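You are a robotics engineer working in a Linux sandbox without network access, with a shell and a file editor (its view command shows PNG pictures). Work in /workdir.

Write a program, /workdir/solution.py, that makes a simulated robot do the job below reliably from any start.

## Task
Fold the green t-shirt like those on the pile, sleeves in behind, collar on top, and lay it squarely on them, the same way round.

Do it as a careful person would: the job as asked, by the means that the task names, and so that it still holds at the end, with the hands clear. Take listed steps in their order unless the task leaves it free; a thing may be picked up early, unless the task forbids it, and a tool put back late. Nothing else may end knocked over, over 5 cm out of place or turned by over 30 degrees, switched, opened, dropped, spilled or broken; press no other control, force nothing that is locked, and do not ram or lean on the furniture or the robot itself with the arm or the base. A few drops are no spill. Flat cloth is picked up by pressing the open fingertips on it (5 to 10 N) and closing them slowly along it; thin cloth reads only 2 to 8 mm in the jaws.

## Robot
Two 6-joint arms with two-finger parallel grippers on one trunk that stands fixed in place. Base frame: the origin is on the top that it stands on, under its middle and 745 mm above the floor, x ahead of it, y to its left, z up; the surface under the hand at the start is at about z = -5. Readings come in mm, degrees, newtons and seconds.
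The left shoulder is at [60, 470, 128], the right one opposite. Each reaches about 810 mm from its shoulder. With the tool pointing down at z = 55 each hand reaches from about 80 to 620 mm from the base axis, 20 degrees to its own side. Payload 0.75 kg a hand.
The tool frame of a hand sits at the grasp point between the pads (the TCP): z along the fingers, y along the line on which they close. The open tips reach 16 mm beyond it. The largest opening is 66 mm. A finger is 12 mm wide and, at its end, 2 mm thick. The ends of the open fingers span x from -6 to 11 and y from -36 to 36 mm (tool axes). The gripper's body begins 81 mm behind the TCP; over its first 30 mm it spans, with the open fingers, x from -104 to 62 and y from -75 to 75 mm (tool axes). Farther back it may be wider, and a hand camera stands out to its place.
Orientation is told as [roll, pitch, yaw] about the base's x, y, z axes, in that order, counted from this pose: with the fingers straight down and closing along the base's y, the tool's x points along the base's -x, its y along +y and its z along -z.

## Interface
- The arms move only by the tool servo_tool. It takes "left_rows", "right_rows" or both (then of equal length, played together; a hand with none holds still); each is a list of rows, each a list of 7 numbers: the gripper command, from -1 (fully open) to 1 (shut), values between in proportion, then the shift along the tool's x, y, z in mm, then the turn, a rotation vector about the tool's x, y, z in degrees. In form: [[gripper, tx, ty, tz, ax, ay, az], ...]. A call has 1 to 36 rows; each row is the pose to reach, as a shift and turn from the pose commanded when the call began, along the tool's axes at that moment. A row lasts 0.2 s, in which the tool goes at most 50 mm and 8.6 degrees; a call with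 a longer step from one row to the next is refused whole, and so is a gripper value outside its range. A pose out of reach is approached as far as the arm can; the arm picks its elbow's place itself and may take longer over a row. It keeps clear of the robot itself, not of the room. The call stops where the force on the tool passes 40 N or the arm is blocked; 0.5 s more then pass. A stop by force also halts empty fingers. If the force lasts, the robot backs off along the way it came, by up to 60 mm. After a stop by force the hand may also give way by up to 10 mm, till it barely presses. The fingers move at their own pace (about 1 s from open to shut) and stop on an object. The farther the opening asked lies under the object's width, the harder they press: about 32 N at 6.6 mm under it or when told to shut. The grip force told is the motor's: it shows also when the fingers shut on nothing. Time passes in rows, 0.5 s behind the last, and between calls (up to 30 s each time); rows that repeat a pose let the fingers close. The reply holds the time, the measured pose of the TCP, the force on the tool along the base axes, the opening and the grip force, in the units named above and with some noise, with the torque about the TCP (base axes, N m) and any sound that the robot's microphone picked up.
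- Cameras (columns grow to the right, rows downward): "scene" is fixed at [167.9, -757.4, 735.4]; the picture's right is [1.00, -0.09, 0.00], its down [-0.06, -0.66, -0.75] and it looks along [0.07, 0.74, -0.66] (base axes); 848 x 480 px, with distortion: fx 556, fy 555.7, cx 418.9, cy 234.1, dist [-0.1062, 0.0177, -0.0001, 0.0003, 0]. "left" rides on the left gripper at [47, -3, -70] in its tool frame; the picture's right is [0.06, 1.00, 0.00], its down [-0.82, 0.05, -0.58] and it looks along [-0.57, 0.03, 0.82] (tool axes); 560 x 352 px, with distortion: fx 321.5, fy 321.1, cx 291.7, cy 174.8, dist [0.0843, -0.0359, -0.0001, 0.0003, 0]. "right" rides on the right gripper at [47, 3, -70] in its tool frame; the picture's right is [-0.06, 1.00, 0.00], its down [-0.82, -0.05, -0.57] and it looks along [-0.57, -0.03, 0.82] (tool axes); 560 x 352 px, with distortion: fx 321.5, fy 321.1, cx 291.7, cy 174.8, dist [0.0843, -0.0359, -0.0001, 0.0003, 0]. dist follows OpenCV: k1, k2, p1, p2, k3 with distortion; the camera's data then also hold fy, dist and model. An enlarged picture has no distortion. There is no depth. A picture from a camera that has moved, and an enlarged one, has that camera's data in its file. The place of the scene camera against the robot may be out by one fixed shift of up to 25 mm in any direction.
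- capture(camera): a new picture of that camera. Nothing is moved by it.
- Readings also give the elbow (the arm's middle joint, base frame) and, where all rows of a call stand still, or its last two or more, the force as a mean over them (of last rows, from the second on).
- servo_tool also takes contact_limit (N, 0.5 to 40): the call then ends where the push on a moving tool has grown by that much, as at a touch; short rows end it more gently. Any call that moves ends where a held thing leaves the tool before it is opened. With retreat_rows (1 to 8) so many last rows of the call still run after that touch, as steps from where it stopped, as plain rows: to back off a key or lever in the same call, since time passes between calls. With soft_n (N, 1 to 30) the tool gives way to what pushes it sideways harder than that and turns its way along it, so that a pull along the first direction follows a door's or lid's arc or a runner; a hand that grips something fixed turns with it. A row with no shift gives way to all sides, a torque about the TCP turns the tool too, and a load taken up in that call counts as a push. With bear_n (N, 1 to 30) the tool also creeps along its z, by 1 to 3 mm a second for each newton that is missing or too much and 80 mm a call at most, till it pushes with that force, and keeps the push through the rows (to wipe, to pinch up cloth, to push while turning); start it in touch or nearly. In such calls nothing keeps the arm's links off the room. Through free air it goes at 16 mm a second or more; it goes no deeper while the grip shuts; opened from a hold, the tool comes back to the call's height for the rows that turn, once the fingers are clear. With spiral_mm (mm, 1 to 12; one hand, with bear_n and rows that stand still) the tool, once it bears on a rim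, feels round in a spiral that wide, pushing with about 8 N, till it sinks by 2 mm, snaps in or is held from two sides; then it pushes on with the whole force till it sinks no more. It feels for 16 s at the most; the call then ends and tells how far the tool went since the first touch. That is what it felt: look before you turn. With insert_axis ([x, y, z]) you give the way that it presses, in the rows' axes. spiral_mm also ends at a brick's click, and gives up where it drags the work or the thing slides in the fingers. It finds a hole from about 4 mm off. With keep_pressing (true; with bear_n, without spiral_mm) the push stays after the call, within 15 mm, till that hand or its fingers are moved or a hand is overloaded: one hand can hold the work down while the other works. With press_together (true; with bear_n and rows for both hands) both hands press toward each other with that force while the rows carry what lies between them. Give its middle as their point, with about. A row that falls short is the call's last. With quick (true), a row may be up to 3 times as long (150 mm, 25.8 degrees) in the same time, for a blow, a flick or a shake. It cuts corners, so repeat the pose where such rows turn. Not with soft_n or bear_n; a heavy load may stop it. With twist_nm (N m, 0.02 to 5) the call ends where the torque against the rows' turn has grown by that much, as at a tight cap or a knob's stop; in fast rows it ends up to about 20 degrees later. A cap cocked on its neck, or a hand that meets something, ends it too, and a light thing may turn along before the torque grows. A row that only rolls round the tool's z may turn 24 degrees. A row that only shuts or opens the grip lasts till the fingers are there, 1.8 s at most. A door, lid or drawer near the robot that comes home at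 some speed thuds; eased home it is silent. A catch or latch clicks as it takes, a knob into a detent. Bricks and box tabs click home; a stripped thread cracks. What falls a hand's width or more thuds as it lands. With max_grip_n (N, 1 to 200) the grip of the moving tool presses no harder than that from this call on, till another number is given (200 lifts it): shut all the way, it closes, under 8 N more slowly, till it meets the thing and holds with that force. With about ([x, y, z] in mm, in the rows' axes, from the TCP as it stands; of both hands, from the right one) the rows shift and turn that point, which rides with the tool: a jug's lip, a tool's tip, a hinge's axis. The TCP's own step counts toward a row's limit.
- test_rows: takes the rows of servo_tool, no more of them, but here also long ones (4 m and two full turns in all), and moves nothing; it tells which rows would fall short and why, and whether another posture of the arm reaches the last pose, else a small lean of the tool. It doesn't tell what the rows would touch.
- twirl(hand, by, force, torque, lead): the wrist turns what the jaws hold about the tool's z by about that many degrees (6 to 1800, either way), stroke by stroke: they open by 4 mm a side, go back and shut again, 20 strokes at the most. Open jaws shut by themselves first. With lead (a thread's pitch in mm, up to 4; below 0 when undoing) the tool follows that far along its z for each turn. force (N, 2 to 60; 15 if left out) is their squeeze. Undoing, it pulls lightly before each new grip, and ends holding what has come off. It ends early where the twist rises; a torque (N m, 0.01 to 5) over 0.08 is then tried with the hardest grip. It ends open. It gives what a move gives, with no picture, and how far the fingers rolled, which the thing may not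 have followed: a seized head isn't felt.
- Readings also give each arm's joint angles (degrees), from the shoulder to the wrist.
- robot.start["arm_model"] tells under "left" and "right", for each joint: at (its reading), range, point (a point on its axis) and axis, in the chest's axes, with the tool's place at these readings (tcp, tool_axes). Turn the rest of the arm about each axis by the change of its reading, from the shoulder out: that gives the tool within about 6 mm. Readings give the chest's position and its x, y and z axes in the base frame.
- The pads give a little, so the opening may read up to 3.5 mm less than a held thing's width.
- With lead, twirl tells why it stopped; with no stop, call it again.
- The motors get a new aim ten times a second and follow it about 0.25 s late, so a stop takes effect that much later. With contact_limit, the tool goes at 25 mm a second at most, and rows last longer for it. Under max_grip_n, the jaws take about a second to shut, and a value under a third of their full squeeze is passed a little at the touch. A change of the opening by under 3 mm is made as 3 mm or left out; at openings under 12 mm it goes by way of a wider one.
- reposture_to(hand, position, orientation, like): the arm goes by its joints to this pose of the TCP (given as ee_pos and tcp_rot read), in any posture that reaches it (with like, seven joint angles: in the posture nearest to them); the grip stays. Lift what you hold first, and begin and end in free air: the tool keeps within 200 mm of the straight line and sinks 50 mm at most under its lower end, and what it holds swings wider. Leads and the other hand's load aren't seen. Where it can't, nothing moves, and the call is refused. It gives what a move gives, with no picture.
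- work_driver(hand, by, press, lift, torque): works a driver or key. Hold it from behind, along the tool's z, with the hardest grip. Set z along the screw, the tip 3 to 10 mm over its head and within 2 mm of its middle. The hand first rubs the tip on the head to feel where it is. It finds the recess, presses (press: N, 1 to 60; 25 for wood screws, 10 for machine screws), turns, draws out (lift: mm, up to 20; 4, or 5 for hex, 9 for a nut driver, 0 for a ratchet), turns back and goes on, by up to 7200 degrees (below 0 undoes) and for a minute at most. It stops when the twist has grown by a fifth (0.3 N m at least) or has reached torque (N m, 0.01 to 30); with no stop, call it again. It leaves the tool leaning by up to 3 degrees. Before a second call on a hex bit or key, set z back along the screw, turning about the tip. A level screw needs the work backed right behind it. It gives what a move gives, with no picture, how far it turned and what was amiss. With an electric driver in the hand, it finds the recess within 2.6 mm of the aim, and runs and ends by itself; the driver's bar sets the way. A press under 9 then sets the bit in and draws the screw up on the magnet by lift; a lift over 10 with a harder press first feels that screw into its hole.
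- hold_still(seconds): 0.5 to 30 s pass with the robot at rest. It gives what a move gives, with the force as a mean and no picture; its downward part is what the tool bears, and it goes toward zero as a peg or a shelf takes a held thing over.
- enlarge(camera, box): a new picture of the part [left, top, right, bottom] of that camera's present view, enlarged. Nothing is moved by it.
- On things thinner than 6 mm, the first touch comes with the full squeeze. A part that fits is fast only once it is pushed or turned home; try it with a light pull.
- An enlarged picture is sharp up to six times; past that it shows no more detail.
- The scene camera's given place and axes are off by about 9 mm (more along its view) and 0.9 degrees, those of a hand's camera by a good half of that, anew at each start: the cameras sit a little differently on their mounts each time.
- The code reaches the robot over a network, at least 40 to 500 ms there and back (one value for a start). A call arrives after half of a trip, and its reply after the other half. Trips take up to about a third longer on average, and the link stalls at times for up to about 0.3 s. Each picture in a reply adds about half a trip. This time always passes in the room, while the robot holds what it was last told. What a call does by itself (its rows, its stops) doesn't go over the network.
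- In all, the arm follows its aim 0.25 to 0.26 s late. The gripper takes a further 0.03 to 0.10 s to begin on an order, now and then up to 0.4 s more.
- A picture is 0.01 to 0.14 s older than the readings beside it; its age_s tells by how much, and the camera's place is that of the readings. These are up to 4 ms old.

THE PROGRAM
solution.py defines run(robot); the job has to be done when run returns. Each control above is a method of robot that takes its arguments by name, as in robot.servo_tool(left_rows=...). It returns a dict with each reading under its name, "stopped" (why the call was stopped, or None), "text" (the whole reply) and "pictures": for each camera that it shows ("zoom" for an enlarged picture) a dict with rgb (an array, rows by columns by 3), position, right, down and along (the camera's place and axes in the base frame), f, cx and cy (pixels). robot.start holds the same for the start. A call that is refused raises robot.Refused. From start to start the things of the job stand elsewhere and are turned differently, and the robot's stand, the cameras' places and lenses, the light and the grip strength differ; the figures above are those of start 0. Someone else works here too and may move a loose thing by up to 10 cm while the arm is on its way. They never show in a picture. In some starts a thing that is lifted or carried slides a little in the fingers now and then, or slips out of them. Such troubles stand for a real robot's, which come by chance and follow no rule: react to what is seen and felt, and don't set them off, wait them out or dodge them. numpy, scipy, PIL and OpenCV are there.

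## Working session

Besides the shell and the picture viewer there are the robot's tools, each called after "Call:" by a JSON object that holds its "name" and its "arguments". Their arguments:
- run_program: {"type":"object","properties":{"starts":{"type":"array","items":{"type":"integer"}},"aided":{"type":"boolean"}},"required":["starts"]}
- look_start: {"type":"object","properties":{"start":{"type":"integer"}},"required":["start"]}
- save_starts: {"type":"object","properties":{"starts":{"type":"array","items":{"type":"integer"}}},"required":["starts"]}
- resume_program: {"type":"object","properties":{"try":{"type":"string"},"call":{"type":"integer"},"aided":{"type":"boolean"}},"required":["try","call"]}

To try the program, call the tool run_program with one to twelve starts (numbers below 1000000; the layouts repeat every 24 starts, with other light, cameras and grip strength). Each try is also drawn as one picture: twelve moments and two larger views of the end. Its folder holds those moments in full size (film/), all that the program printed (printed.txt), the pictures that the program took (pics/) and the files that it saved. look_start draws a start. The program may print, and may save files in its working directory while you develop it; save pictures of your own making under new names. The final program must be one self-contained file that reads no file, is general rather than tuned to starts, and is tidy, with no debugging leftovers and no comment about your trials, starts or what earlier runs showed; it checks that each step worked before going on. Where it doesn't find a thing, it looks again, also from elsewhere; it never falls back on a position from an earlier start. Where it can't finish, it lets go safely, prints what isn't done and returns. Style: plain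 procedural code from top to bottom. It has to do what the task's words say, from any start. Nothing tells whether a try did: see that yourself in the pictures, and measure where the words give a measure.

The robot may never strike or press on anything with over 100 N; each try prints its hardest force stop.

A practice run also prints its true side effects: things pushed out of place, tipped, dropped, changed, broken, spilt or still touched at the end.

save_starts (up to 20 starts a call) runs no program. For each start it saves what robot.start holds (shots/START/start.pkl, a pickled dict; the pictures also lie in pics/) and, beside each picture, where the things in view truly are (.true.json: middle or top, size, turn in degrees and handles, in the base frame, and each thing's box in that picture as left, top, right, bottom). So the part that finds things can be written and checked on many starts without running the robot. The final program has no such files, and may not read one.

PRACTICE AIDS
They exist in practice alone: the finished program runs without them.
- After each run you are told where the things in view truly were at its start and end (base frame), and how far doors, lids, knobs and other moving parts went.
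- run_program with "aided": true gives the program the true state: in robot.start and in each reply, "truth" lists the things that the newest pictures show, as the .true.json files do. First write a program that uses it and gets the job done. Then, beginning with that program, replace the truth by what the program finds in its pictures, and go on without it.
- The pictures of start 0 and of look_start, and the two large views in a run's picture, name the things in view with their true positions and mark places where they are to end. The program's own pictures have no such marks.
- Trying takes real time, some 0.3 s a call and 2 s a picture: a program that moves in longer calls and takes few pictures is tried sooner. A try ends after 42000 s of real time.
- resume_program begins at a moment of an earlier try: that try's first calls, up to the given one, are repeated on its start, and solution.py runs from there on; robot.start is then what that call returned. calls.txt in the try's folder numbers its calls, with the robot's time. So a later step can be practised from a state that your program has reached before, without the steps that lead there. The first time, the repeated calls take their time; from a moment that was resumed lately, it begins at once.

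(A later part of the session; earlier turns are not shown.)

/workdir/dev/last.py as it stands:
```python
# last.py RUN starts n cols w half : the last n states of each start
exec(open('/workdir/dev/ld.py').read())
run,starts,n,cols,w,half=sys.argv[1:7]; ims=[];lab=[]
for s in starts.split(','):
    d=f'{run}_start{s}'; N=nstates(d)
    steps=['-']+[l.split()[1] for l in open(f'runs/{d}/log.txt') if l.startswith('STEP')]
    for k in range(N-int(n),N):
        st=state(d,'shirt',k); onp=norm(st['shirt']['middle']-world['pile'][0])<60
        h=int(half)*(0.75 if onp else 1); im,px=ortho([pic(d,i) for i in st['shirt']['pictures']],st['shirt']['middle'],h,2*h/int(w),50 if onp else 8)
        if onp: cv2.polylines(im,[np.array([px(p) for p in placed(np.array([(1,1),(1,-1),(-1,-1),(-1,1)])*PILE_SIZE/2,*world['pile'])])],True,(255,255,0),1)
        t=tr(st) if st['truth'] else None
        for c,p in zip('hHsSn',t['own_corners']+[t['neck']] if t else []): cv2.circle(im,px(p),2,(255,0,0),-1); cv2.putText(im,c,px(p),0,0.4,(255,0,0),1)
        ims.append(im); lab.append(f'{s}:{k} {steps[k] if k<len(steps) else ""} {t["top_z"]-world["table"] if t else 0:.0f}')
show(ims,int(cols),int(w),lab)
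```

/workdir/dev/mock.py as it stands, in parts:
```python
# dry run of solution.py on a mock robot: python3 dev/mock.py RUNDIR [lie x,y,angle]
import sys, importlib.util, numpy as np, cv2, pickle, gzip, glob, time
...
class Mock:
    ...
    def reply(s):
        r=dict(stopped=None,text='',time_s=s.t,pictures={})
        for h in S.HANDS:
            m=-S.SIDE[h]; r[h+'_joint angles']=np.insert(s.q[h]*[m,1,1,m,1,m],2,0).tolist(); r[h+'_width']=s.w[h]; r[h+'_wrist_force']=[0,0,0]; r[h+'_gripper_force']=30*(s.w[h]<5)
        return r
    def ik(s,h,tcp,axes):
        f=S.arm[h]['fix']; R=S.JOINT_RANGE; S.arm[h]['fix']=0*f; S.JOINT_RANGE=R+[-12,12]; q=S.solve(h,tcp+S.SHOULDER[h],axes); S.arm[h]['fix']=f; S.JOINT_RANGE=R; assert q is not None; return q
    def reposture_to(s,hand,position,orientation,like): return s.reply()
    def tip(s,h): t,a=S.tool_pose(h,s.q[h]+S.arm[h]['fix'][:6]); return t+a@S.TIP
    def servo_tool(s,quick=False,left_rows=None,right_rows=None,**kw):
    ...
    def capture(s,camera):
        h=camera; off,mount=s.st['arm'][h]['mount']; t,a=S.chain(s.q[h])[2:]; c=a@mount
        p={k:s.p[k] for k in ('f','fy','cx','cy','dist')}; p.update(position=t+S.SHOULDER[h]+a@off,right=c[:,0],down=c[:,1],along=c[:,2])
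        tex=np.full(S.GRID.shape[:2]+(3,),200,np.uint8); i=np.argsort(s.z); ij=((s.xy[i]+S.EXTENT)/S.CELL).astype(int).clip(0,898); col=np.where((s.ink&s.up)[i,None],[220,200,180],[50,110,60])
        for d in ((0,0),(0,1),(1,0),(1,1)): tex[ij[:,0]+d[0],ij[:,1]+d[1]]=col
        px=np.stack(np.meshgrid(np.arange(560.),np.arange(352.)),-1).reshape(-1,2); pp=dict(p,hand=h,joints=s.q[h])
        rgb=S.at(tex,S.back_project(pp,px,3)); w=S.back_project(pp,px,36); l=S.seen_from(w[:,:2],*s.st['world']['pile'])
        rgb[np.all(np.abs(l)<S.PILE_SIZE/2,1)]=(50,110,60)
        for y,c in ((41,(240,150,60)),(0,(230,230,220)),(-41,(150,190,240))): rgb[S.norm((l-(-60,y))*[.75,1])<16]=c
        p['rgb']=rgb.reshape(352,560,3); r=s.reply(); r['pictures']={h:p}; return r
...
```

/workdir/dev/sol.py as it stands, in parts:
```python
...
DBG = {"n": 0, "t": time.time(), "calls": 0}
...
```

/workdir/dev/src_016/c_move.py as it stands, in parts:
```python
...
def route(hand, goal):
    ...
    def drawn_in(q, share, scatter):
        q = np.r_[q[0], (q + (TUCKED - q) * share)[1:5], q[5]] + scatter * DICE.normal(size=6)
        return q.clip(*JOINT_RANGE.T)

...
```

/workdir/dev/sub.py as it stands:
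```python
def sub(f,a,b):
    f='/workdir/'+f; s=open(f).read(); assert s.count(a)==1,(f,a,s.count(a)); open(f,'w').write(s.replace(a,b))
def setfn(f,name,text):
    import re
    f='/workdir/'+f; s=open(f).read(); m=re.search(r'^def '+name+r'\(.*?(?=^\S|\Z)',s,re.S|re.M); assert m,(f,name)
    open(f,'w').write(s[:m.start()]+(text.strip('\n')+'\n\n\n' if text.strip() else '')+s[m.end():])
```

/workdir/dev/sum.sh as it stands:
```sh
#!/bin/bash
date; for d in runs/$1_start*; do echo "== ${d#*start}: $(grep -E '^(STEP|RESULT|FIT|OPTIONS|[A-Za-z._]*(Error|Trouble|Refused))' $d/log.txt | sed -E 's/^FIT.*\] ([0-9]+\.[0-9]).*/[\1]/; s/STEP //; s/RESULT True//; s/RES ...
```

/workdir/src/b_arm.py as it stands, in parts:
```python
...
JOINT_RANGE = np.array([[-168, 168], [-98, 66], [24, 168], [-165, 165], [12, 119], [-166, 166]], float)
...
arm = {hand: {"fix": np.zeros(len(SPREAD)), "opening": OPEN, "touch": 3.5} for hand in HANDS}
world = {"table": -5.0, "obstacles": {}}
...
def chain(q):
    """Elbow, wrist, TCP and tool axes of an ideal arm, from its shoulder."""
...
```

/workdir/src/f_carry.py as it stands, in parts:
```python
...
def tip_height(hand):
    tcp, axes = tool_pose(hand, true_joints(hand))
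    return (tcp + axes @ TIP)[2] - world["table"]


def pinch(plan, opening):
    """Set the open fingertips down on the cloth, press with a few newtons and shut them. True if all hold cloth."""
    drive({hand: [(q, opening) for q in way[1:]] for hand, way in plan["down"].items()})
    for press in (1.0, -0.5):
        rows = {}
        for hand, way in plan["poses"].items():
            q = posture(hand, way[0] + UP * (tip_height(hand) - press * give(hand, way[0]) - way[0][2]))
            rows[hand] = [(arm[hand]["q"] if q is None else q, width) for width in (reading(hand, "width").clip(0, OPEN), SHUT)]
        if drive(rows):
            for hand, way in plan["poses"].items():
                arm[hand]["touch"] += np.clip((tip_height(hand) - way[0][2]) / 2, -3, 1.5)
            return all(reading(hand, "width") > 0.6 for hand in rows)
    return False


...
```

```bash
cd /workdir && cat src/d_cam.py src/e_survey.py
```

```text
# ---------------------------------------------------------------- cameras

CELL, EXTENT = 2.0, 900.0
AXIS = np.arange(-EXTENT, EXTENT, CELL, dtype=np.float32)
GRID = np.stack(np.meshgrid(AXIS, AXIS, indexing="ij"), axis=-1)


def at(grid, points):
    """The values of a map of the table at some places."""
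    index = np.clip(np.rint((np.asarray(points)[..., :2] + EXTENT) / CELL).astype(int), 0, len(AXIS) - 1)
    return grid[index[..., 0], index[..., 1]]


def distance_to(mask):
    return np.minimum(cv2.distanceTransform((~mask).astype(np.uint8), cv2.DIST_L2, 5), EXTENT) * CELL


def depth_in(mask):
    """How far each cell lies inside a mask; below zero outside it."""
    return distance_to(~mask) - distance_to(mask)


def without_specks(mask, radius):
    return distance_to(distance_to(~mask) > radius) <= radius


def largest_part(mask):
    labels, count = ndimage.label(mask)
    return labels == np.bincount(labels.ravel())[1:].argmax() + 1 if count else mask


def placed(points, origin, angle):
    """Points of a flat shape that is turned by an angle and put at a place."""
    return np.asarray(points, float) @ rot_z(angle)[:2, :2].T + origin


def seen_from(points, origin, angle):
    """The reverse of placed."""
    return (np.asarray(points, float) - origin) @ rot_z(angle)[:2, :2]


def above(points, height=0.0):
    """Places on the map, raised to a height over the table."""
    points = np.asarray(points, float)[..., :2]
    z = np.broadcast_to(world["table"] + height, points.shape[:-1])
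    return np.concatenate([points, z[..., None]], axis=-1)


def camera_axes(picture):
    return np.c_[picture["right"], picture["down"], picture["along"]]


def camera_pose(picture, fix=None):
    """Where the hand's camera truly was for a picture."""
    hand, q = picture["hand"], picture["joints"]
    fix = arm[hand]["fix"] if fix is None else fix
    read_tcp, read_axes = chain(q)[2:]
    tcp, axes = tool_pose(hand, q + fix[JOINTS], fix)
    change = axes @ read_axes.T
    place = tcp + change @ (picture["position"] - SHOULDER[hand] - read_tcp) + axes @ fix[LENS_SHIFT]
    return place, change @ camera_axes(picture) @ rot_by(fix[LENS_TURN])


def project(picture, points, fix=None):
    """Pixels (column, row) at which points show; far outside the picture for those out of view."""
    fix = arm[picture["hand"]]["fix"] if fix is None else fix
    place, axes = camera_pose(picture, fix)
    local = (points - place) @ axes
    flat = local[..., :2] / np.maximum(local[..., 2:], 1.0)
    r2 = np.minimum((flat ** 2).sum(axis=-1, keepdims=True), 1.5)
    flat = flat * (1 + picture["dist"][0] * r2 + picture["dist"][1] * r2 ** 2) * (1 + fix[FOCUS])
    return flat * [picture["f"], picture["fy"]] + [picture["cx"], picture["cy"]]


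def back_project(picture, pixels, height):
    """Where the rays through some pixels meet a level over the table."""
    lens = np.array([[picture["f"], 0, picture["cx"]], [0, picture["fy"], picture["cy"]], [0, 0, 1]])
    flat = cv2.undistortPoints(np.asarray(pixels, float)[None], lens, np.asarray(picture["dist"]))[:, 0]
    place, axes = camera_pose(picture)
    rays = np.c_[flat, np.ones(len(flat))] @ axes.T
    return place + rays * (world["table"] + height - place[2]) / rays[:, 2:]


def sample(image, pixels):
    return cv2.remap(image, pixels.astype(np.float32), None, cv2.INTER_LINEAR)


def take_picture(hand):
    picture = dict(link["robot"].capture(camera=hand)["pictures"][hand], hand=hand, joints=read_joints(hand))
    picture["robot"] = np.vstack([MAST_BALLS, arm_balls(hand, true_joints(hand))[2:11],
                                  arm_balls(OTHER[hand], true_joints(OTHER[hand]))[2:]])
    log_picture(picture)  #DBG
    return picture


def find_fingers(pictures):
    """The pixels that a hand's open fingers cover: those that stay dark in its pictures."""
    light = np.percentile([picture["rgb"].mean(axis=-1) for picture in pictures], 75, axis=0)
    dark = ndimage.binary_opening(light < 0.55 * np.percentile(light, 85), iterations=2)
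    labels, mask = ndimage.label(dark)[0], np.zeros(dark.shape, np.uint8)
    rows, columns = dark.shape
    for column in (3, columns - 4):
        finger = labels == np.bincount(labels[:, column], minlength=2)[1:].argmax() + 1
        outline = np.vstack([np.argwhere(finger)[:, ::-1], [column, rows]])
        cv2.fillPoly(mask, [cv2.convexHull(outline.astype(np.int32))], 1)
    return cv2.dilate(mask, np.ones((15, 15)))


def in_view(picture):
    """The pixels of a picture that no part of the robot covers."""
    if "free" not in picture:
        covered = arm[picture["hand"]]["fingers"].copy()
        place, axes = camera_pose(picture)
        for ball in picture["robot"]:
            ray = unit(ball[:3] - place)
            if ray @ axes[:, 2] > 0.4:
                across = unit(np.cross(ray, axes[:, 1]))
                rim = np.array([ball[:3] + ball[3] * rot_by(ray * angle) @ across for angle in range(0, 360, 30)])
                cv2.fillPoly(covered, [project(picture, rim).astype(np.int32)], 1)
        picture["free"] = 1 - covered
    return picture["free"]


def on_map(picture, image, points):
    """An image that belongs to a picture as it shows at some points, and which of them are in view."""
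    pixels = project(picture, points)
    return sample(image, pixels), sample(in_view(picture) * 255, pixels) == 255


def viewing_posture(hand, eye, target, roll=None):
    """A clear posture in which the camera looks at a target from a place, or from as near it as it gets."""
    offset, mount = arm[hand]["mount"]
    home = SHOULDER[hand] + np.r_[unit((target - SHOULDER[hand])[:2]) * 300, 250]
    for share in np.linspace(0, 0.8, 9):
        place = eye + (home - eye) * share
        along = unit(target - place)
        found = []
        for turn in range(0, 360, 15):
            right = unit(np.cross(np.r_[heading(turn), 0], along))
            axes = np.c_[right, np.cross(along, right), along] @ mount.T
            q = solve(hand, place - axes @ offset, axes)
            if q is not None and q[4] > 25 and abs(q[3]) < 100 and clearance(hand, q) > 30:
                cost = norm(q - arm[hand]["q"]) if roll is None else abs(q[5] - roll)
                found.append((cost, q))
        if found:
            return min(found, key=lambda item: item[0])[1]
    return None


def look_from(hand, eye, target, roll=None):
    """A list with the picture from that place, or an empty one if the hand cannot get there."""
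    q = viewing_posture(hand, eye, target, roll)
    return [take_picture(hand)] if q is not None and go_to(hand, q, rest=4) else []


def greenness(rgb):
    soft = cv2.GaussianBlur(rgb.astype(np.float32), (0, 0), 0.8) + 8
    return np.log(soft[..., 1] / np.maximum(soft[..., 0], soft[..., 2]))


def find_eggs(picture):
    """Pixels of the three eggs of the print (orange, white, blue), or None."""
    rgb = picture["rgb"]
    green = greenness(rgb)
    if (green > 0.12).sum() < 300:
        return None
    red = cv2.GaussianBlur(rgb[..., 0].astype(np.float32), (0, 0), 0.8)
    cloth = np.percentile(red[green > 0.12], 40)
    for contrast in (1.6, 1.4, 1.9):
        light = (red > cloth * contrast + 8).astype(np.uint8)
        count, labels, stats, middles = cv2.connectedComponentsWithStats(light)
        outside = cv2.dilate(light, np.ones((3, 3))) == 0
        ovals = []
        for i in np.flatnonzero((stats[:, 4] > 60) & (stats[:, 4] < 9000)):
            blob = labels == i
            ring = (cv2.dilate(blob.astype(np.uint8), np.ones((7, 7))) > 0) & outside
            ellipse = 4 * np.pi * np.sqrt(abs(np.linalg.det(np.cov(np.argwhere(blob).T))))
            cut = blob[[0, -1]].any() or blob[:, [0, -1]].any()
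            if not cut and ring.any() and (green[ring] > 0.05).mean() > 0.93 and stats[i, 4] > 0.975 * ellipse:
                colour = rgb[blob].mean(axis=0)
                ovals.append((stats[i, 4], colour[2] / colour[0], middles[i]))
        ovals = sorted(ovals, key=lambda oval: -oval[0])[:3]
        if len(ovals) == 3 and ovals[2][0] > 0.5 * ovals[0][0]:
            eggs = np.array([oval[2] for oval in sorted(ovals, key=lambda oval: oval[1])])
            span = norm(eggs[0] - eggs[2])
            if norm(eggs[0] + eggs[2] - 2 * eggs[1]) < 0.25 * span and 1.4 < span / np.sqrt(ovals[1][0]) < 3.6:
                return eggs
    return None


# ---------------------------------------------------------------- survey and calibration

EGG_HEIGHT = 35.5  # of the print on the pile, over the table
EGGS_BELOW_MIDDLE = 60.0
PILE_SIZE = np.array([229.0, 189.0])
PILE_HEIGHT = 38.0


def wake_up(robot):
    link.update(robot=robot, reply=robot.start)
    world["obstacles"].update(walls=(distance_to(np.abs(GRID[..., 0]) > 460), 2000), things=(np.zeros(GRID.shape[:2]), 150))
    for hand in HANDS:
        picture = robot.start["pictures"][hand]
        tcp, axes = tool_pose(hand, read_joints(hand))
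        arm[hand]["mount"] = axes.T @ (picture["position"] - tcp), axes.T @ camera_axes(picture)
        arm[hand].update(aim=chain(read_joints(hand))[2:], q=read_joints(hand), lead=np.zeros(6), unsure=True)
    for hand in HANDS:
        tuck(hand)


def look_around():
    """Pictures of the table all round the robot's middle."""
    pictures = []
    for hand in HANDS:
        for swing in (-20, 10, 40, 70, 100, 130, 160):
            out = heading(-SIDE[hand] * swing)
            foot = SHOULDER[hand][:2]
            reach = 330 if 60 < swing < 120 else 470
            pictures += look_from(hand, above(foot + 260 * out, 540), above(foot + reach * out), 160)
        tuck(hand)
    return pictures


def calibrate(near):
    """Find the errors of both arms and their cameras from many views of the print on the pile."""
    views = []
    for hand in HANDS:
        toward, wanted = bearing(SHOULDER[hand] - near), len(views) + 10
        for k in range(60):
            swing, slant, distance, roll = (k * np.array([0.618, 0.414, 0.732, 0.11])) % 1
            eye = near + (260 + 220 * distance + 4 * k) * (rot_z(toward + 150 * swing - 75) @ rot_y(12 + 33 * slant))[:, 2]
            q = viewing_posture(hand, eye, near, 160 - 320 * roll)
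            if q is not None:
                sight = np.c_[np.linspace(tool_pose(hand, q)[0], near, 20), np.full(20, 25)]
                if gap(sight, MAST_BALLS) > 0 and go_to(hand, q, rest=5):
                    picture = take_picture(hand)
                    views += [(picture, eggs) for eggs in [find_eggs(picture)] if eggs is not None]
            if len(views) == wanted:
                break
        tuck(hand)
    if len(views) < 6:
        raise Trouble("the print on the pile does not show well enough")
    return fit_arms(views)


def fit_arms(views):
    size = len(SPREAD)

    def misfit(x):
        fix = dict(zip(HANDS, x[:2 * size].reshape(2, size) * SPREAD))
        errors = [project(picture, x[2 * size:].reshape(3, 3), fix[picture["hand"]]) - eggs for picture, eggs in views]
        errors = np.ravel(errors) / 0.25
        return np.r_[errors / (1 + (errors / 3) ** 2) ** 0.25, x[:2 * size]]

    eggs = np.median([back_project(picture, eggs, EGG_HEIGHT) for picture, eggs in views], axis=0)
    fit = least_squares(misfit, np.r_[np.zeros(2 * size), eggs.ravel()], max_nfev=60)
    errors = np.abs(fit.fun[:-2 * size]).reshape(len(views), -1).mean(axis=1)
    log("calib", [p["hand"][0] for p, _ in views], errors, fit.x, fit.nfev)  #DBG
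    for hand, fix in zip(HANDS, fit.x[:2 * size].reshape(2, size) * SPREAD):
        arm[hand]["q"] = arm[hand]["q"] + (fix - arm[hand]["fix"])[JOINTS]
        arm[hand]["fix"] = fix
    eggs = fit.x[2 * size:].reshape(3, 3)
    world["table"] = eggs[:, 2].mean() - EGG_HEIGHT
    return eggs


def set_pile(eggs):
    """Note where the pile lies, from the eggs of its print. Its angle is the way that the collar points."""
    angle = bearing(eggs[2] - eggs[0]) + 90
    world["pile"] = eggs[:, :2].mean(axis=0) + EGGS_BELOW_MIDDLE * heading(angle), angle
    world["obstacles"]["pile"] = distance_to(pile_cells(0)), PILE_HEIGHT + 10


def pile_cells(margin):
    return np.all(np.abs(seen_from(GRID, *world["pile"])) < PILE_SIZE / 2 + margin, axis=-1)


def long_edges(cells, brown, plain, slope):
    """The table's free edge, where the floor begins, and the edge opposite: outward direction and distances."""
    change = np.dstack(np.gradient(ndimage.gaussian_filter(brown.astype(float) - plain, 1.5)))
    border = ndimage.binary_dilation(brown, iterations=3) & ndimage.binary_dilation(plain, iterations=3)
    lines = []
    for out in map(heading, np.arange(0, 360, 0.5)):
        votes = np.bincount(np.maximum(cells[border] @ out / 4, 0).astype(int), change[border] @ out)[1:]
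        lines += [(votes.max(), 4.0 * votes.argmax() + 4, out)] if len(votes) else []
    _, front, out = max(lines, key=lambda line: line[0])
    usable = ~ndimage.binary_dilation(brown, iterations=8) & np.isfinite(slope[..., 0])
    lines = []
    for back in map(heading, bearing(-out) + np.arange(-2, 2.1, 0.5)):
        band = (cells[usable] @ back / 4).astype(int)
        bands = np.arange(25, band.max())
        steps = np.array(ndimage.median(-slope[usable] @ back, band, bands))
        steps *= np.minimum(np.bincount(np.maximum(band, 0))[bands] / 100, 1) ** 2
        first = np.argmax(steps > min(0.035, 0.6 * steps.max()))
        lines.append((steps[first:first + 5].max(), 4.0 * (bands[first] + steps[first:first + 5].argmax()), back))
    return [(front, out), max(lines, key=lambda line: line[0])[1:]]


def map_table(pictures):
    """Note where the table is bare, and where walls and other things stand."""
    cells = GRID[::2, ::2]
    colours, slopes = [], []
    for hand in HANDS:
        own = [picture for picture in pictures if picture["hand"] == hand]
        arm[hand]["fingers"] = find_fingers(own)
        views = [on_map(picture, np.log(cv2.GaussianBlur(picture["rgb"].astype(np.float32), (0, 0), 2) + 5),
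                        above(cells)) for picture in own]
        nearby = np.vstack([colour[shown & (norm(cells) < 330)] for colour, shown in views])
        white = np.median(nearby[nearby.sum(axis=1) > np.percentile(nearby.sum(axis=1), 70)], axis=0)
        for colour, shown in views:
            colours.append(np.ma.array(colour - white, mask=np.dstack([~shown] * 3)))
            slope = np.dstack(np.gradient(cv2.GaussianBlur(colour.mean(axis=-1), (0, 0), 1.5)))
            slopes.append(np.ma.array(slope, mask=np.dstack([~ndimage.binary_erosion(shown, iterations=4)] * 2)))
    red, green, blue = np.ma.median(np.ma.stack(colours), axis=0).filled(np.nan).transpose(2, 0, 1)
    brown, leafy = red - blue > 0.13, green - red > 0.12
    bare = ~brown & ~leafy & (green > -0.95)
    top, walls = np.ones(GRID.shape[:2], bool), np.zeros(GRID.shape[:2], bool)
    edges = long_edges(cells, brown, bare, np.ma.stack(slopes).mean(axis=0).filled(np.nan))
    log("edges", edges, edges[0][0] + edges[1][0]); DBG["e"] = cells, brown, np.ma.stack(slopes).mean(axis=0).filled(np.nan), edges  #DBG
    for distance, out in edges:
        top &= GRID @ out < distance - 4
        if brown[(np.abs(cells @ out - distance - 70) < 50) & np.isfinite(red)].mean() < 0.6:
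            walls |= GRID @ out > distance
    bare, cloth, shown = (np.kron(mask, np.ones((2, 2), bool)) for mask in (bare, leafy & (red < -0.7), np.isfinite(red)))
    feet = (norm(GRID) < 58) | ((np.abs(GRID[..., 0]) < 166) & (np.abs(np.abs(GRID[..., 1]) - 470) < 108))
    shirt = ndimage.binary_fill_holes(largest_part(cloth & top & (norm(GRID) < 650) & ~pile_cells(20)))
    known = distance_to(shirt | feet | pile_cells(10)) < 30
    things = without_specks(top & shown & ~bare & ~known, 12)
    world["top"] = top & (shown | known) & ~feet & (distance_to(things) > 4)
    world["obstacles"].update(walls=(distance_to(walls), 2000), things=(distance_to(things), 150))
    return shirt
```

```bash
cd /workdir && cat > /tmp/fix.py <<'EOF'
exec(open('/workdir/dev/sub.py').read())
sub('dev/mock.py',"col=np.where((s.ink&s.up)[i,None],[220,200,180],[50,110,60])","col=np.where((s.ink&s.up)[i,None],np.array([(150,190,240),(230,230,220),(240,150,60)])[np.digitize(s.uv[i,1],(-20,20))],[50,110,60])")
sub('dev/mock.py',"def tip(s,h): t,a","def floor(s,h):\n        t,a=S.chain(s.q[h])[2:]; d=S.world['table']+3-s.tip(h)[2]\n        return s.ik(h,t+[0,0,d],a) if d>0 else s.q[h]\n    def tip(s,h): t,a")
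sub('dev/mock.py',"np.insert(s.q[h]*[m,1,1,m,1,m],2,0)","np.insert(s.floor(h)*[m,1,1,m,1,m],2,0)")
sub('src/f_carry.py','''                arm[hand]["touch"] += np.clip((tip_height(hand) - way[0][2]) / 2, -3, 1.5)''','''                arm[hand]["touch"] = np.clip(arm[hand]["touch"] + np.clip((tip_height(hand) - way[0][2]) / 2, -3, 1.5), -4, 10)''')
sub('src/c_move.py','return q.clip(*JOINT_RANGE.T)','return q.clip(*(JOINT_RANGE + (4, -4)).T) if scatter else q')
sub('src/g_shirt.py','108000','113000')
EOF
python3 /tmp/fix.py && dev/build.sh dev/e8.py && timeout 300 python3 dev/mock.py 016_start0 550,80,150 DIRECT=1 2>&1 | grep -v '^  #' | cut -c1-260 | head -25
```

```text
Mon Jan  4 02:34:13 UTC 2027
CHORD 1 -263.6838673635106 145.8911917500399 [-156.2  160.3]
CHORD -1 -263.1742768101326 145.67460788047396 [-156.2  160.3]
STEP sides True
twist 19.999999999999993 score 71.96412206361673 planning 0.9818992614746094
PLAN r [498.9  19.8   9.2 449.9  40.   -0.1] -> [ 372.4 -123.9   14.   400.    25.7  -30.6] l [172.3 209.3   3.5 419.9  -0.    0. ] -> [307.6 243.9  14.  370.    0.    0. ]
RESULT True
STEP heap True
twist 84.99999999999999 score None planning 0.18416047096252441
PLAN r [ 525.8 -103.3    1.9   69.7    9.4   -3.5] -> [ 560.  -100.    12.    75.    19.3   -5.2]
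RESULT True
LENGTH 449.3239365980851
STEP stretch2 True
twist 30.000000000000004 score 80.0 planning 0.7970609664916992
PLAN r [562.  -99.    3.9  83.2  19.9  -2.4] -> [64.8 98.8 12.  15.2 -8.9 -5.2] l [364.3 272.4   3.3 114.9  -0.   -0. ] -> [335.2 421.2  12.   46.9   0.    0. ]
RESULT True
STEP heap True
twist 40.0 score None planning 0.5965652465820312
PLAN l [-19.2 229.5   4.6  -9.7   1.7   9.9] -> [ 520.   320.    12.  -150.    39.6   11.3]
RESULT True
LENGTH 271.3300573102803
STEP stretch1 True
twist 70.0 score None planning 0.15302038192749023
PLAN l [606.2 186.4   5.2 253.7  19.2  -5.6] -> [560.  260.   12.  380.   -6.8  18.8]
RESULT True
LENGTH 313.3368794125581
```

```bash
cd /workdir && cat > /tmp/dbg1.py <<'EOF'
_ss=see_shirt
def see_shirt(n):
    s=_ss(n); DBG['k']=DBG.get('k',0)+1; print('SEEN',s['area'],s['eggs'],len(s['print']))
    if DBG['k']==2:
        cv2.imwrite('/workdir/v/m.png',np.hstack([s['light'][400:800,300:700],s['mask'][400:800,300:700]*255])); os._exit(0)
    return s
EOF
timeout 300 python3 -u dev/mock.py 016_start0 550,80,150 DIRECT=1 "exec(open('/tmp/dbg1.py').read())" 2>&1 | grep -v '^  #' | cut -c1-260 | head -25
```

```text
SEEN 142932.0 (array([323.8, 211.5], dtype=float32), np.float32(150.34346)) 881
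CHORD 1 -263.6838673635106 145.8911917500399 [-156.2  160.3]
CHORD -1 -263.1742768101326 145.67460788047396 [-156.2  160.3]
STEP sides True
twist 19.999999999999993 score 71.96412206361673 planning 0.9984817504882812
PLAN r [498.9  19.8   9.2 449.9  40.   -0.1] -> [ 372.4 -123.9   14.   400.    25.7  -30.6] l [172.3 209.3   3.5 419.9  -0.    0. ] -> [307.6 243.9  14.  370.    0.    0. ]
RESULT True
SEEN 76516.0 None 565
[ WARN:0@4.227] global loadsave.cpp:1063 imwrite_ Unsupported depth image for selected encoder is fallbacked to CV_8U.
```

View /workdir/v/m.png

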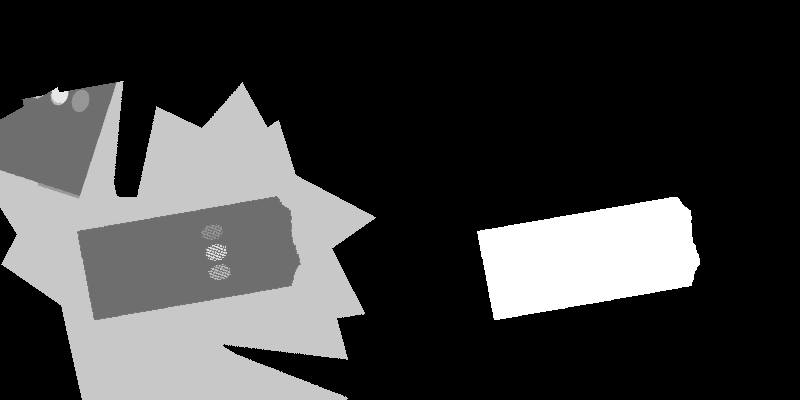

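```bash
cd /workdir && cat > /tmp/fix.py <<'EOF'
exec(open('/workdir/dev/sub.py').read())
sub('dev/mock.py',"for d in ((0,0),(0,1),(1,0),(1,1)): tex[ij[:,0]+d[0],ij[:,1]+d[1]]=col","for z in np.unique(s.z):\n            k=s.z[i]==z\n            for d in ((0,0),(0,1),(1,0),(1,1)): tex[ij[k,0]+d[0],ij[k,1]+d[1]]=col[k]")
EOF
python3 /tmp/fix.py; for a in "016_start0 550,80,150 DIRECT=1" "016_start5 400,300,230 TILT=30"; do timeout 300 python3 -u dev/mock.py $a 2>&1 | grep -v '^  #' | cut -c1-220 | head -22; echo; done
```

```text
CHORD 1 -263.6838673635106 145.8911917500399 [-156.2  160.3]
CHORD -1 -263.1742768101326 145.67460788047396 [-156.2  160.3]
STEP sides True
twist 19.999999999999993 score 71.96412206361673 planning 0.9770913124084473
PLAN r [498.9  19.8   9.2 449.9  40.   -0.1] -> [ 372.4 -123.9   14.   400.    25.7  -30.6] l [172.3 209.3   3.5 419.9  -0.    0. ] -> [307.6 243.9  14.  370.    0.    0. ]
RESULT True
MEASURE -267 161 offset [-2.  -2.3] [182. 182. 182. 182. 182. 182. 183. 182. 182. 182. 182. 182.]
STEP half True
twist 3.669501188194758e-15 score 80.0 planning 0.7906780242919922
PLAN l [483.   76.1   5.3  99.9  -0.   -0. ] -> [443.1  51.4  18.  140.    0.    0. ] r [350.8  53.1   6.8  99.9  29.6   5.1] -> [356.9 -51.4  18.  140.   19.3  23. ]
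RESULT True
MEASURE -74 163 offset [ 1.6 10.8] [184. 184. 187. 187. 188. 190. 191. 192. 194. 194. 196. 194.]
STEP pile True
twist 30.000000000000004 score None planning 0.38524436950683594
PLAN r [406.4  -5.7   4.1 140.6   6.4   7.7] -> [  68.8 -149.    56.   -17.9  -31.6   -0.3]
RESULT True
STEP again True
PLAN r [  74.  -150.7   43.1  162.1   -0.    -0. ] -> [  73.1 -150.4   56.   162.1    0.     0. ]
RESULT True
real 7.480255126953125 sim 136.1

CHORD 1 -262.7544866148569 144.91679077996767 [-158.4  158.1]
CHORD -1 -265.66093952295665 145.0889964604816 [-158.4  158.1]
STEP sides True
twist 40.0 score 77.19149413989861 planning 0.7893073558807373
PLAN l [331.2 340.2   3.5 320.3   0.    0. ] -> [456.1 264.1  14.  290.    0.    0. ] r [ 89.4  48.7   3.5 500.3  -0.   -0. ] -> [103.9 135.9  14.  470.   -3.4   9.4]
RESULT True
MEASURE -268 162 offset [1.  1.4] [182. 182. 183. 181. 182. 183. 181. 181. 183. 181. 182. 183.]
STEP half True
twist 1.4620574660227674e-14 score 80.0 planning 0.626121997833252
PLAN l [289.3 194.1   9.5 380.2  10.4 -28.2] -> [343.   71.2  18.  320.  -19.3 -23. ] r [335.5  68.6   9.5 200.2 -10.4  28.2] -> [257.  -31.2  18.  140.   19.3  23. ]
RESULT True
MEASURE -70 163 offset [2.9 8.7] [183. 184. 185. 186. 187. 187. 187. 188. 187. 189. 190. 189.]
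STEP pile True
twist 29.999999999999996 score None planning 0.5230503082275391
PLAN r [305.   14.1   4.3 140.7  -0.   -0. ] -> [  74.  -200.7   56.    -9.6  -24.6    4.2]
RESULT True
STEP again True
PLAN l [  77.3 -201.3   51.    -9.6   -6.7  -39.4] -> [  76.3 -201.1   56.    -9.6   13.   -42.8]
RESULT True
real 7.004819631576538 sim 132.19999999999996
```

Call:
{"name": "run_program", "arguments": {"starts": [6,19,16,9,5,13,0,21,2,4,1,7], "aided": true}}

```text
start 6: the program ran to its end; ended at 477 s after 235 calls; force stops 0; side effects: none; picture: runs/017_start6/film.png
truly, at the start (base frame, mm): green t-shirt middle [81.0, 222.0, 21.0], its own corners (two of the hem, then the upper outer ends) [[26.0, 214.0, 3.0], [87.0, 227.0, 1.0], [96.0, 154.0, 1.0], [70.0, 345.0, 1.0]], the middle of its top edge [135.0, 243.0, 1.0], 22% lying open; washing basket middle [403.0, -370.0, 65.0], turned -96.0 degrees; porch cactus middle [646.0, 622.0, 80.0], turned -100.0 degrees
truly, at the end (base frame, mm): green t-shirt middle [245.0, 230.0, 6.0], its own corners (two of the hem, then the upper outer ends) [[356.0, 188.0, 14.0], [324.0, 467.0, 5.0], [455.0, 200.0, 1.0], [24.0, 104.0, 24.0]], the middle of its top edge [234.0, 66.0, 5.0], 60% lying open; folded green t-shirt middle [18.0, -197.0, 31.0], turned -120.0 degrees; folded green t-shirt middle [12.0, -200.0, 10.0], turned -123.0 degrees; washing basket middle [403.0, -370.0, 65.0], turned -96.0 degrees

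start 19: the program ran to its end; ended at 456 s after 199 calls; force stops 0; side effects: none; picture: runs/017_start19/film.png
truly, at the start (base frame, mm): green t-shirt middle [126.0, 107.0, 12.0], its own corners (two of the hem, then the upper outer ends) [[74.0, 86.0, -7.0], [130.0, 113.0, -8.0], [155.0, 43.0, -9.0], [88.0, 224.0, -8.0]], the middle of its top edge [173.0, 140.0, -8.0], 22% lying open; porch cactus middle [650.0, 497.0, 71.0], turned -101.0 degrees; folded green t-shirt middle [61.0, -235.0, 21.0], turned -70.0 degrees; folded green t-shirt middle [61.0, -246.0, 0.0], turned -73.0 degrees
truly, at the end (base frame, mm): green t-shirt middle [311.0, 157.0, 5.0], its own corners (two of the hem, then the upper outer ends) [[551.0, 244.0, -8.0], [412.0, 207.0, -8.0], [122.0, 82.0, 7.0], [338.0, 125.0, -9.0]], the middle of its top edge [158.0, 135.0, 25.0], 43% lying open; folded green t-shirt middle [61.0, -235.0, 21.0], turned -70.0 degrees; folded green t-shirt middle [61.0, -246.0, 0.0], turned -73.0 degrees; washing basket middle [399.0, -493.0, 55.0], turned -97.0 degrees

start 16: the program ran to its end; ended at 451 s after 222 calls; force stops 0; side effects: none; picture: runs/017_start16/film.png
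truly, at the start (base frame, mm): green t-shirt middle [49.0, 179.0, 21.0], its own corners (two of the hem, then the upper outer ends) [[-1.0, 155.0, 2.0], [53.0, 185.0, 1.0], [82.0, 117.0, 0.0], [3.0, 293.0, 1.0]], the middle of its top edge [94.0, 215.0, 1.0], 22% lying open; washing basket middle [481.0, -293.0, 64.0], turned -77.0 degrees; porch cactus middle [388.0, 725.0, 80.0], turned -81.0 degrees
truly, at the end (base frame, mm): green t-shirt middle [281.0, 168.0, 7.0], its own corners (two of the hem, then the upper outer ends) [[359.0, 87.0, 12.0], [464.0, 337.0, 15.0], [454.0, 40.0, 0.0], [12.0, 159.0, 5.0]], the middle of its top edge [198.0, 30.0, 1.0], 59% lying open; folded green t-shirt middle [37.0, -198.0, 31.0], turned -68.0 degrees; folded green t-shirt middle [39.0, -200.0, 9.0], turned -71.0 degrees

start 9: the program ran to its end; ended at 454 s after 230 calls; force stops 0; side effects: none; picture: runs/017_start9/film.png
truly, at the start (base frame, mm): green t-shirt middle [99.0, 229.0, 19.0], its own corners (two of the hem, then the upper outer ends) [[44.0, 222.0, 1.0], [104.0, 234.0, -1.0], [112.0, 161.0, -1.0], [90.0, 352.0, -1.0]], the middle of its top edge [153.0, 250.0, -1.0], 22% lying open; washing basket middle [524.0, -251.0, 63.0], turned -80.0 degrees; folded green t-shirt middle [165.0, -208.0, 29.0], turned -88.0 degrees; folded green t-shirt middle [165.0, -220.0, 8.0], turned -91.0 degrees
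truly, at the end (base frame, mm): green t-shirt middle [232.0, 82.0, 2.0], its own corners (two of the hem, then the upper outer ends) [[95.0, 243.0, 15.0], [302.0, 341.0, -1.0], [490.0, 48.0, 7.0], [87.0, -82.0, 33.0]], the middle of its top edge [278.0, -103.0, 0.0], 88% lying open; folded green t-shirt middle [165.0, -208.0, 29.0], turned -88.0 degrees; folded green t-shirt middle [165.0, -220.0, 8.0], turned -91.0 degrees

start 5: the program ran to its end; ended at 501 s after 248 calls; force stops 0; side effects: none; picture: runs/017_start5/film.png
truly, at the start (base frame, mm): green t-shirt middle [125.0, 191.0, 16.0], its own corners (two of the hem, then the upper outer ends) [[73.0, 170.0, -3.0], [129.0, 196.0, -4.0], [154.0, 127.0, -5.0], [86.0, 308.0, -4.0]], the middle of its top edge [172.0, 224.0, -4.0], 22% lying open; washing basket middle [583.0, -278.0, 59.0], turned -78.0 degrees; folded green t-shirt middle [170.0, -216.0, 25.0], turned -99.0 degrees; folded green t-shirt middle [166.0, -224.0, 4.0], turned -102.0 degrees; porch cactus middle [494.0, 739.0, 75.0], turned -82.0 degrees
truly, at the end (base frame, mm): green t-shirt middle [150.0, -225.0, 54.0], its own corners (two of the hem, then the upper outer ends) [[263.0, -194.0, 50.0], [229.0, -269.0, 44.0], [199.0, -229.0, 48.0], [221.0, -251.0, 58.0]], the middle of its top edge [233.0, -274.0, 80.0], 25% lying open; folded green t-shirt middle [169.0, -216.0, 25.0], turned -99.0 degrees; folded green t-shirt middle [166.0, -224.0, 4.0], turned -102.0 degrees

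start 13: the program ran to its end; ended at 538 s after 257 calls; force stops 0; side effects: none; picture: runs/017_start13/film.png
truly, at the start (base frame, mm): green t-shirt middle [173.0, 47.0, 13.0], its own corners (two of the hem, then the upper outer ends) [[121.0, 27.0, -5.0], [177.0, 52.0, -7.0], [201.0, -17.0, -7.0], [137.0, 165.0, -7.0]], the middle of its top edge [221.0, 79.0, -7.0], 22% lying open; washing basket middle [397.0, -477.0, 57.0], turned -98.0 degrees; folded green t-shirt middle [126.0, -259.0, 23.0], turned -108.0 degrees; folded green t-shirt middle [121.0, -272.0, 2.0], turned -111.0 degrees
truly, at the end (base frame, mm): green t-shirt middle [386.0, -1.0, -2.0], its own corners (two of the hem, then the upper outer ends) [[488.0, 244.0, 10.0], [287.0, 34.0, 4.0], [509.0, -231.0, 4.0], [206.0, 112.0, -7.0]], the middle of its top edge [277.0, -134.0, -3.0], 65% lying open; folded green t-shirt middle [126.0, -259.0, 23.0], turned -108.0 degrees; washing basket middle [397.0, -477.0, 57.0], turned -98.0 degrees; folded green t-shirt middle [121.0, -272.0, 2.0], turned -111.0 degrees

start 0: the program ran to its end; ended at 487 s after 241 calls; force stops 0; side effects: none; picture: runs/017_start0/film.png
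truly, at the start (base frame, mm): green t-shirt middle [154.0, 87.0, 16.0], its own corners (two of the hem, then the upper outer ends) [[99.0, 80.0, -2.0], [159.0, 91.0, -4.0], [166.0, 18.0, -4.0], [148.0, 210.0, -4.0]], the middle of its top edge [208.0, 106.0, -3.0], 22% lying open; washing basket middle [514.0, -386.0, 60.0], turned -88.0 degrees; porch cactus middle [605.0, 631.0, 75.0], turned -92.0 degrees; folded green t-shirt middle [165.0, -178.0, 26.0], turned -108.0 degrees; folded green t-shirt middle [160.0, -185.0, 5.0], turned -111.0 degrees
truly, at the end (base frame, mm): green t-shirt middle [408.0, 122.0, 1.0], its own corners (two of the hem, then the upper outer ends) [[427.0, 198.0, -4.0], [589.0, 260.0, 5.0], [284.0, 309.0, -3.0], [382.0, -137.0, -2.0]], the middle of its top edge [231.0, 61.0, -3.0], 73% lying open; folded green t-shirt middle [165.0, -178.0, 26.0], turned -108.0 degrees; folded green t-shirt middle [160.0, -185.0, 5.0], turned -111.0 degrees; washing basket middle [514.0, -386.0, 60.0], turned -88.0 degrees

start 21: the program ran to its end; ended at 428 s after 206 calls; force stops 0; side effects: none; picture: runs/017_start21/film.png
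truly, at the start (base frame, mm): green t-shirt middle [88.0, 206.0, 13.0], its own corners (two of the hem, then the upper outer ends) [[34.0, 192.0, -5.0], [93.0, 211.0, -7.0], [109.0, 139.0, -7.0], [65.0, 327.0, -7.0]], the middle of its top edge [139.0, 232.0, -7.0], 22% lying open; washing basket middle [478.0, -303.0, 57.0], turned -86.0 degrees; folded green t-shirt middle [166.0, -163.0, 23.0], turned -83.0 degrees; folded green t-shirt middle [168.0, -167.0, 2.0], turned -85.0 degrees
truly, at the end (base frame, mm): green t-shirt middle [310.0, 100.0, 6.0], its own corners (two of the hem, then the upper outer ends) [[193.0, 30.0, 2.0], [275.0, 159.0, -6.0], [241.0, 100.0, 11.0], [248.0, 104.0, -4.0]], the middle of its top edge [203.0, 159.0, -7.0], 31% lying open; folded green t-shirt middle [166.0, -163.0, 23.0], turned -83.0 degrees; folded green t-shirt middle [168.0, -167.0, 2.0], turned -85.0 degrees; washing basket middle [478.0, -303.0, 57.0], turned -86.0 degrees

start 2: the program ran to its end; ended at 494 s after 246 calls; force stops 0; side effects: none; picture: runs/017_start2/film.png
truly, at the start (base frame, mm): green t-shirt middle [164.0, 107.0, 13.0], its own corners (two of the hem, then the upper outer ends) [[112.0, 87.0, -6.0], [169.0, 112.0, -7.0], [193.0, 43.0, -8.0], [129.0, 225.0, -7.0]], the middle of its top edge [213.0, 139.0, -7.0], 22% lying open; washing basket middle [459.0, -429.0, 56.0], turned -92.0 degrees; folded green t-shirt middle [94.0, -242.0, 22.0], turned -96.0 degrees
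truly, at the end (base frame, mm): green t-shirt middle [326.0, 54.0, 0.0], its own corners (two of the hem, then the upper outer ends) [[327.0, 284.0, -7.0], [249.0, 267.0, -7.0], [414.0, -32.0, -7.0], [302.0, -78.0, -1.0]], the middle of its top edge [379.0, -130.0, -7.0], 47% lying open; folded green t-shirt middle [94.0, -242.0, 22.0], turned -96.0 degrees; washing basket middle [460.0, -432.0, 56.0], turned -92.0 degrees; folded green t-shirt middle [92.0, -251.0, 1.0], turned -98.0 degrees

start 4: the program ran to its end; ended at 393 s after 196 calls; force stops 0; side effects: none; picture: runs/017_start4/film.png
truly, at the start (base frame, mm): green t-shirt middle [157.0, 136.0, 13.0], its own corners (two of the hem, then the upper outer ends) [[108.0, 111.0, -6.0], [161.0, 142.0, -7.0], [192.0, 75.0, -8.0], [109.0, 249.0, -8.0]], the middle of its top edge [202.0, 173.0, -7.0], 22% lying open; washing basket middle [474.0, -320.0, 56.0], turned -93.0 degrees; folded green t-shirt middle [198.0, -208.0, 22.0], turned -90.0 degrees; folded green t-shirt middle [200.0, -212.0, 1.0], turned -93.0 degrees
truly, at the end (base frame, mm): green t-shirt middle [197.0, -202.0, 50.0], its own corners (two of the hem, then the upper outer ends) [[285.0, -115.0, 34.0], [283.0, -248.0, 40.0], [252.0, -209.0, 52.0], [312.0, -152.0, 38.0]], the middle of its top edge [291.0, -184.0, 56.0], 26% lying open; folded green t-shirt middle [198.0, -208.0, 22.0], turned -90.0 degrees; folded green t-shirt middle [200.0, -212.0, 1.0], turned -93.0 degrees; washing basket middle [474.0, -320.0, 56.0], turned -93.0 degrees

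start 1: the program ran to its end; ended at 452 s after 216 calls; force stops 0; side effects: none; picture: runs/017_start1/film.png
truly, at the start (base frame, mm): green t-shirt middle [149.0, 182.0, 13.0], its own corners (two of the hem, then the upper outer ends) [[98.0, 162.0, -6.0], [154.0, 187.0, -7.0], [178.0, 118.0, -8.0], [112.0, 299.0, -8.0]], the middle of its top edge [197.0, 214.0, -7.0], 22% lying open; washing basket middle [450.0, -338.0, 56.0], turned -97.0 degrees; folded green t-shirt middle [143.0, -234.0, 22.0], turned -124.0 degrees; folded green t-shirt middle [137.0, -235.0, 1.0], turned -127.0 degrees
truly, at the end (base frame, mm): green t-shirt middle [365.0, 190.0, 5.0], its own corners (two of the hem, then the upper outer ends) [[173.0, 64.0, -7.0], [169.0, 178.0, -7.0], [449.0, 182.0, -8.0], [370.0, 220.0, -2.0]], the middle of its top edge [552.0, 265.0, 11.0], 40% lying open; folded green t-shirt middle [143.0, -234.0, 22.0], turned -124.0 degrees; folded green t-shirt middle [137.0, -235.0, 1.0], turned -127.0 degrees; washing basket middle [450.0, -338.0, 56.0], turned -97.0 degrees

start 7: the program ran to its end; ended at 569 s after 253 calls; force stops 0; side effects: none; picture: runs/017_start7/film.png
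truly, at the start (base frame, mm): green t-shirt middle [142.0, 130.0, 12.0], its own corners (two of the hem, then the upper outer ends) [[93.0, 104.0, -6.0], [146.0, 136.0, -8.0], [179.0, 71.0, -8.0], [90.0, 242.0, -8.0]], the middle of its top edge [185.0, 169.0, -8.0], 22% lying open; washing basket middle [540.0, -311.0, 56.0], turned -85.0 degrees; folded green t-shirt middle [166.0, -179.0, 22.0], turned -85.0 degrees; folded green t-shirt middle [168.0, -185.0, 1.0], turned -87.0 degrees
truly, at the end (base frame, mm): green t-shirt middle [264.0, 219.0, 0.0], its own corners (two of the hem, then the upper outer ends) [[313.0, -24.0, 4.0], [487.0, 210.0, -8.0], [304.0, 457.0, 3.0], [23.0, 126.0, 12.0]], the middle of its top edge [191.0, 276.0, -8.0], 72% lying open; folded green t-shirt middle [166.0, -179.0, 22.0], turned -85.0 degrees; folded green t-shirt middle [168.0, -185.0, 1.0], turned -87.0 degrees
```

```bash
cd /workdir && dev/sum.sh 017; cat dev/vc.py dev/mkcache.py; python3 dev/mkcache.py 017 >/dev/null 2>&1
```

```text
== 0: heap stretch2 uToF hems sides heap FAIL heap stretch1 stretch1 stretch2 [8.1] uToF 
== 1: heap stretch2 [5.3] uToF side sides heap stretch2 heap 
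== 13: heap stretch2 [4.1] uToF shoulders [17.2] heap stretch2 [4.8] uFoT shoulders [15.1] heap stretch2 [4.1] uToF 
== 16: heap stretch2 heap stretch1 stretch2 [9.1] uFoT shoulders [13.9] heap stretch2 [5.6] uToF 
== 19: heap stretch2 [9.1] uFoT hems FAIL sides half heap stretch1 
== 2: heap stretch2 [3.8] uFoT shoulders [14.9] heap stretch1 stretch2 [5.0] uToF side sides 
== 21: heap FAIL heap FAIL heap stretch1 stretch2 uToF hems sides FAIL half 
== 4: heap stretch2 [8.1] uToF shoulders sides half again 
== 5: heap stretch1 stretch1 stretch2 [6.0] uToF hems sides half pile again 
== 6: heap stretch2 [11.1] heap stretch2 [13.1] heap stretch2 heap stretch2 [4.4] uToF 
== 7: heap FAIL heap stretch2 heap stretch1 stretch2 [5.8] uFoT hems [17.1] heap stretch2 [8.2] uToF 
== 9: heap stretch2 heap stretch2 heap stretch1 stretch2 [9.3] uToF side [12.5] uFoT 
exec(open('/workdir/dev/ld.py').read())
sol.log=lambda *a:None
ims=[];lab=[]
for n in sys.argv[2].split(','):
    d,k=n.split(':'); c=next(cached(f'{sys.argv[1]}_start{d}_{int(k):02d}')); lie,err=recognise(c['shirt']),0; im=marks(c)
    if lie is not None: draw_lie(im,c['px'],lie)
    T=open(f'runs/{sys.argv[1]}_start{d}/log.txt').read().split('\nSTATE')[int(k)+1]
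    import re
    for l in re.findall(r'^PLAN.*',T,re.M):
        for h,v in re.findall(r'([lr]) \[(.*?)\]',l):
            v=np.array(v.split(),float); cv2.line(im,c['px'](v[:2]-20*heading(v[3])),c['px'](v[:2]+20*heading(v[3])),(255,255,255),2)
    ims.append(im); lab.append(f"{n} e{err:.1f} A{c['shirt']['mask'].sum()*4//1000}")
show(ims,int(sys.argv[3]),int(sys.argv[4]),lab)
exec(open('/workdir/dev/ld.py').read())
sol.log=lambda *a:None
os.makedirs('cache',exist_ok=True)
for d in sorted(glob.glob('runs/'+sys.argv[1]+'_start*')):
    d=d[5:]
    for k in range(nstates(d)):
        f=f'cache/{d}_{k:02d}.pkz'
        if os.path.exists(f): continue
        s=state(d,'shirt',k); P=[pic(d,i) for i in s['shirt']['pictures']]; sh=shirt_in(P)[0]
        if sh: pickle.dump(dict(shirt=sh,truth=tr(s),im=ortho(P,sh['middle'],320,1.6)[0],name=f'{d[:3]}.{d[9:]}:{k}'),gzip.open(f,'wb',1))
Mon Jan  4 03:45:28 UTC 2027
```

```bash
cd /workdir && python3 dev/last.py 017 4,5 5 5 380 280
```

```text
(no output)
```

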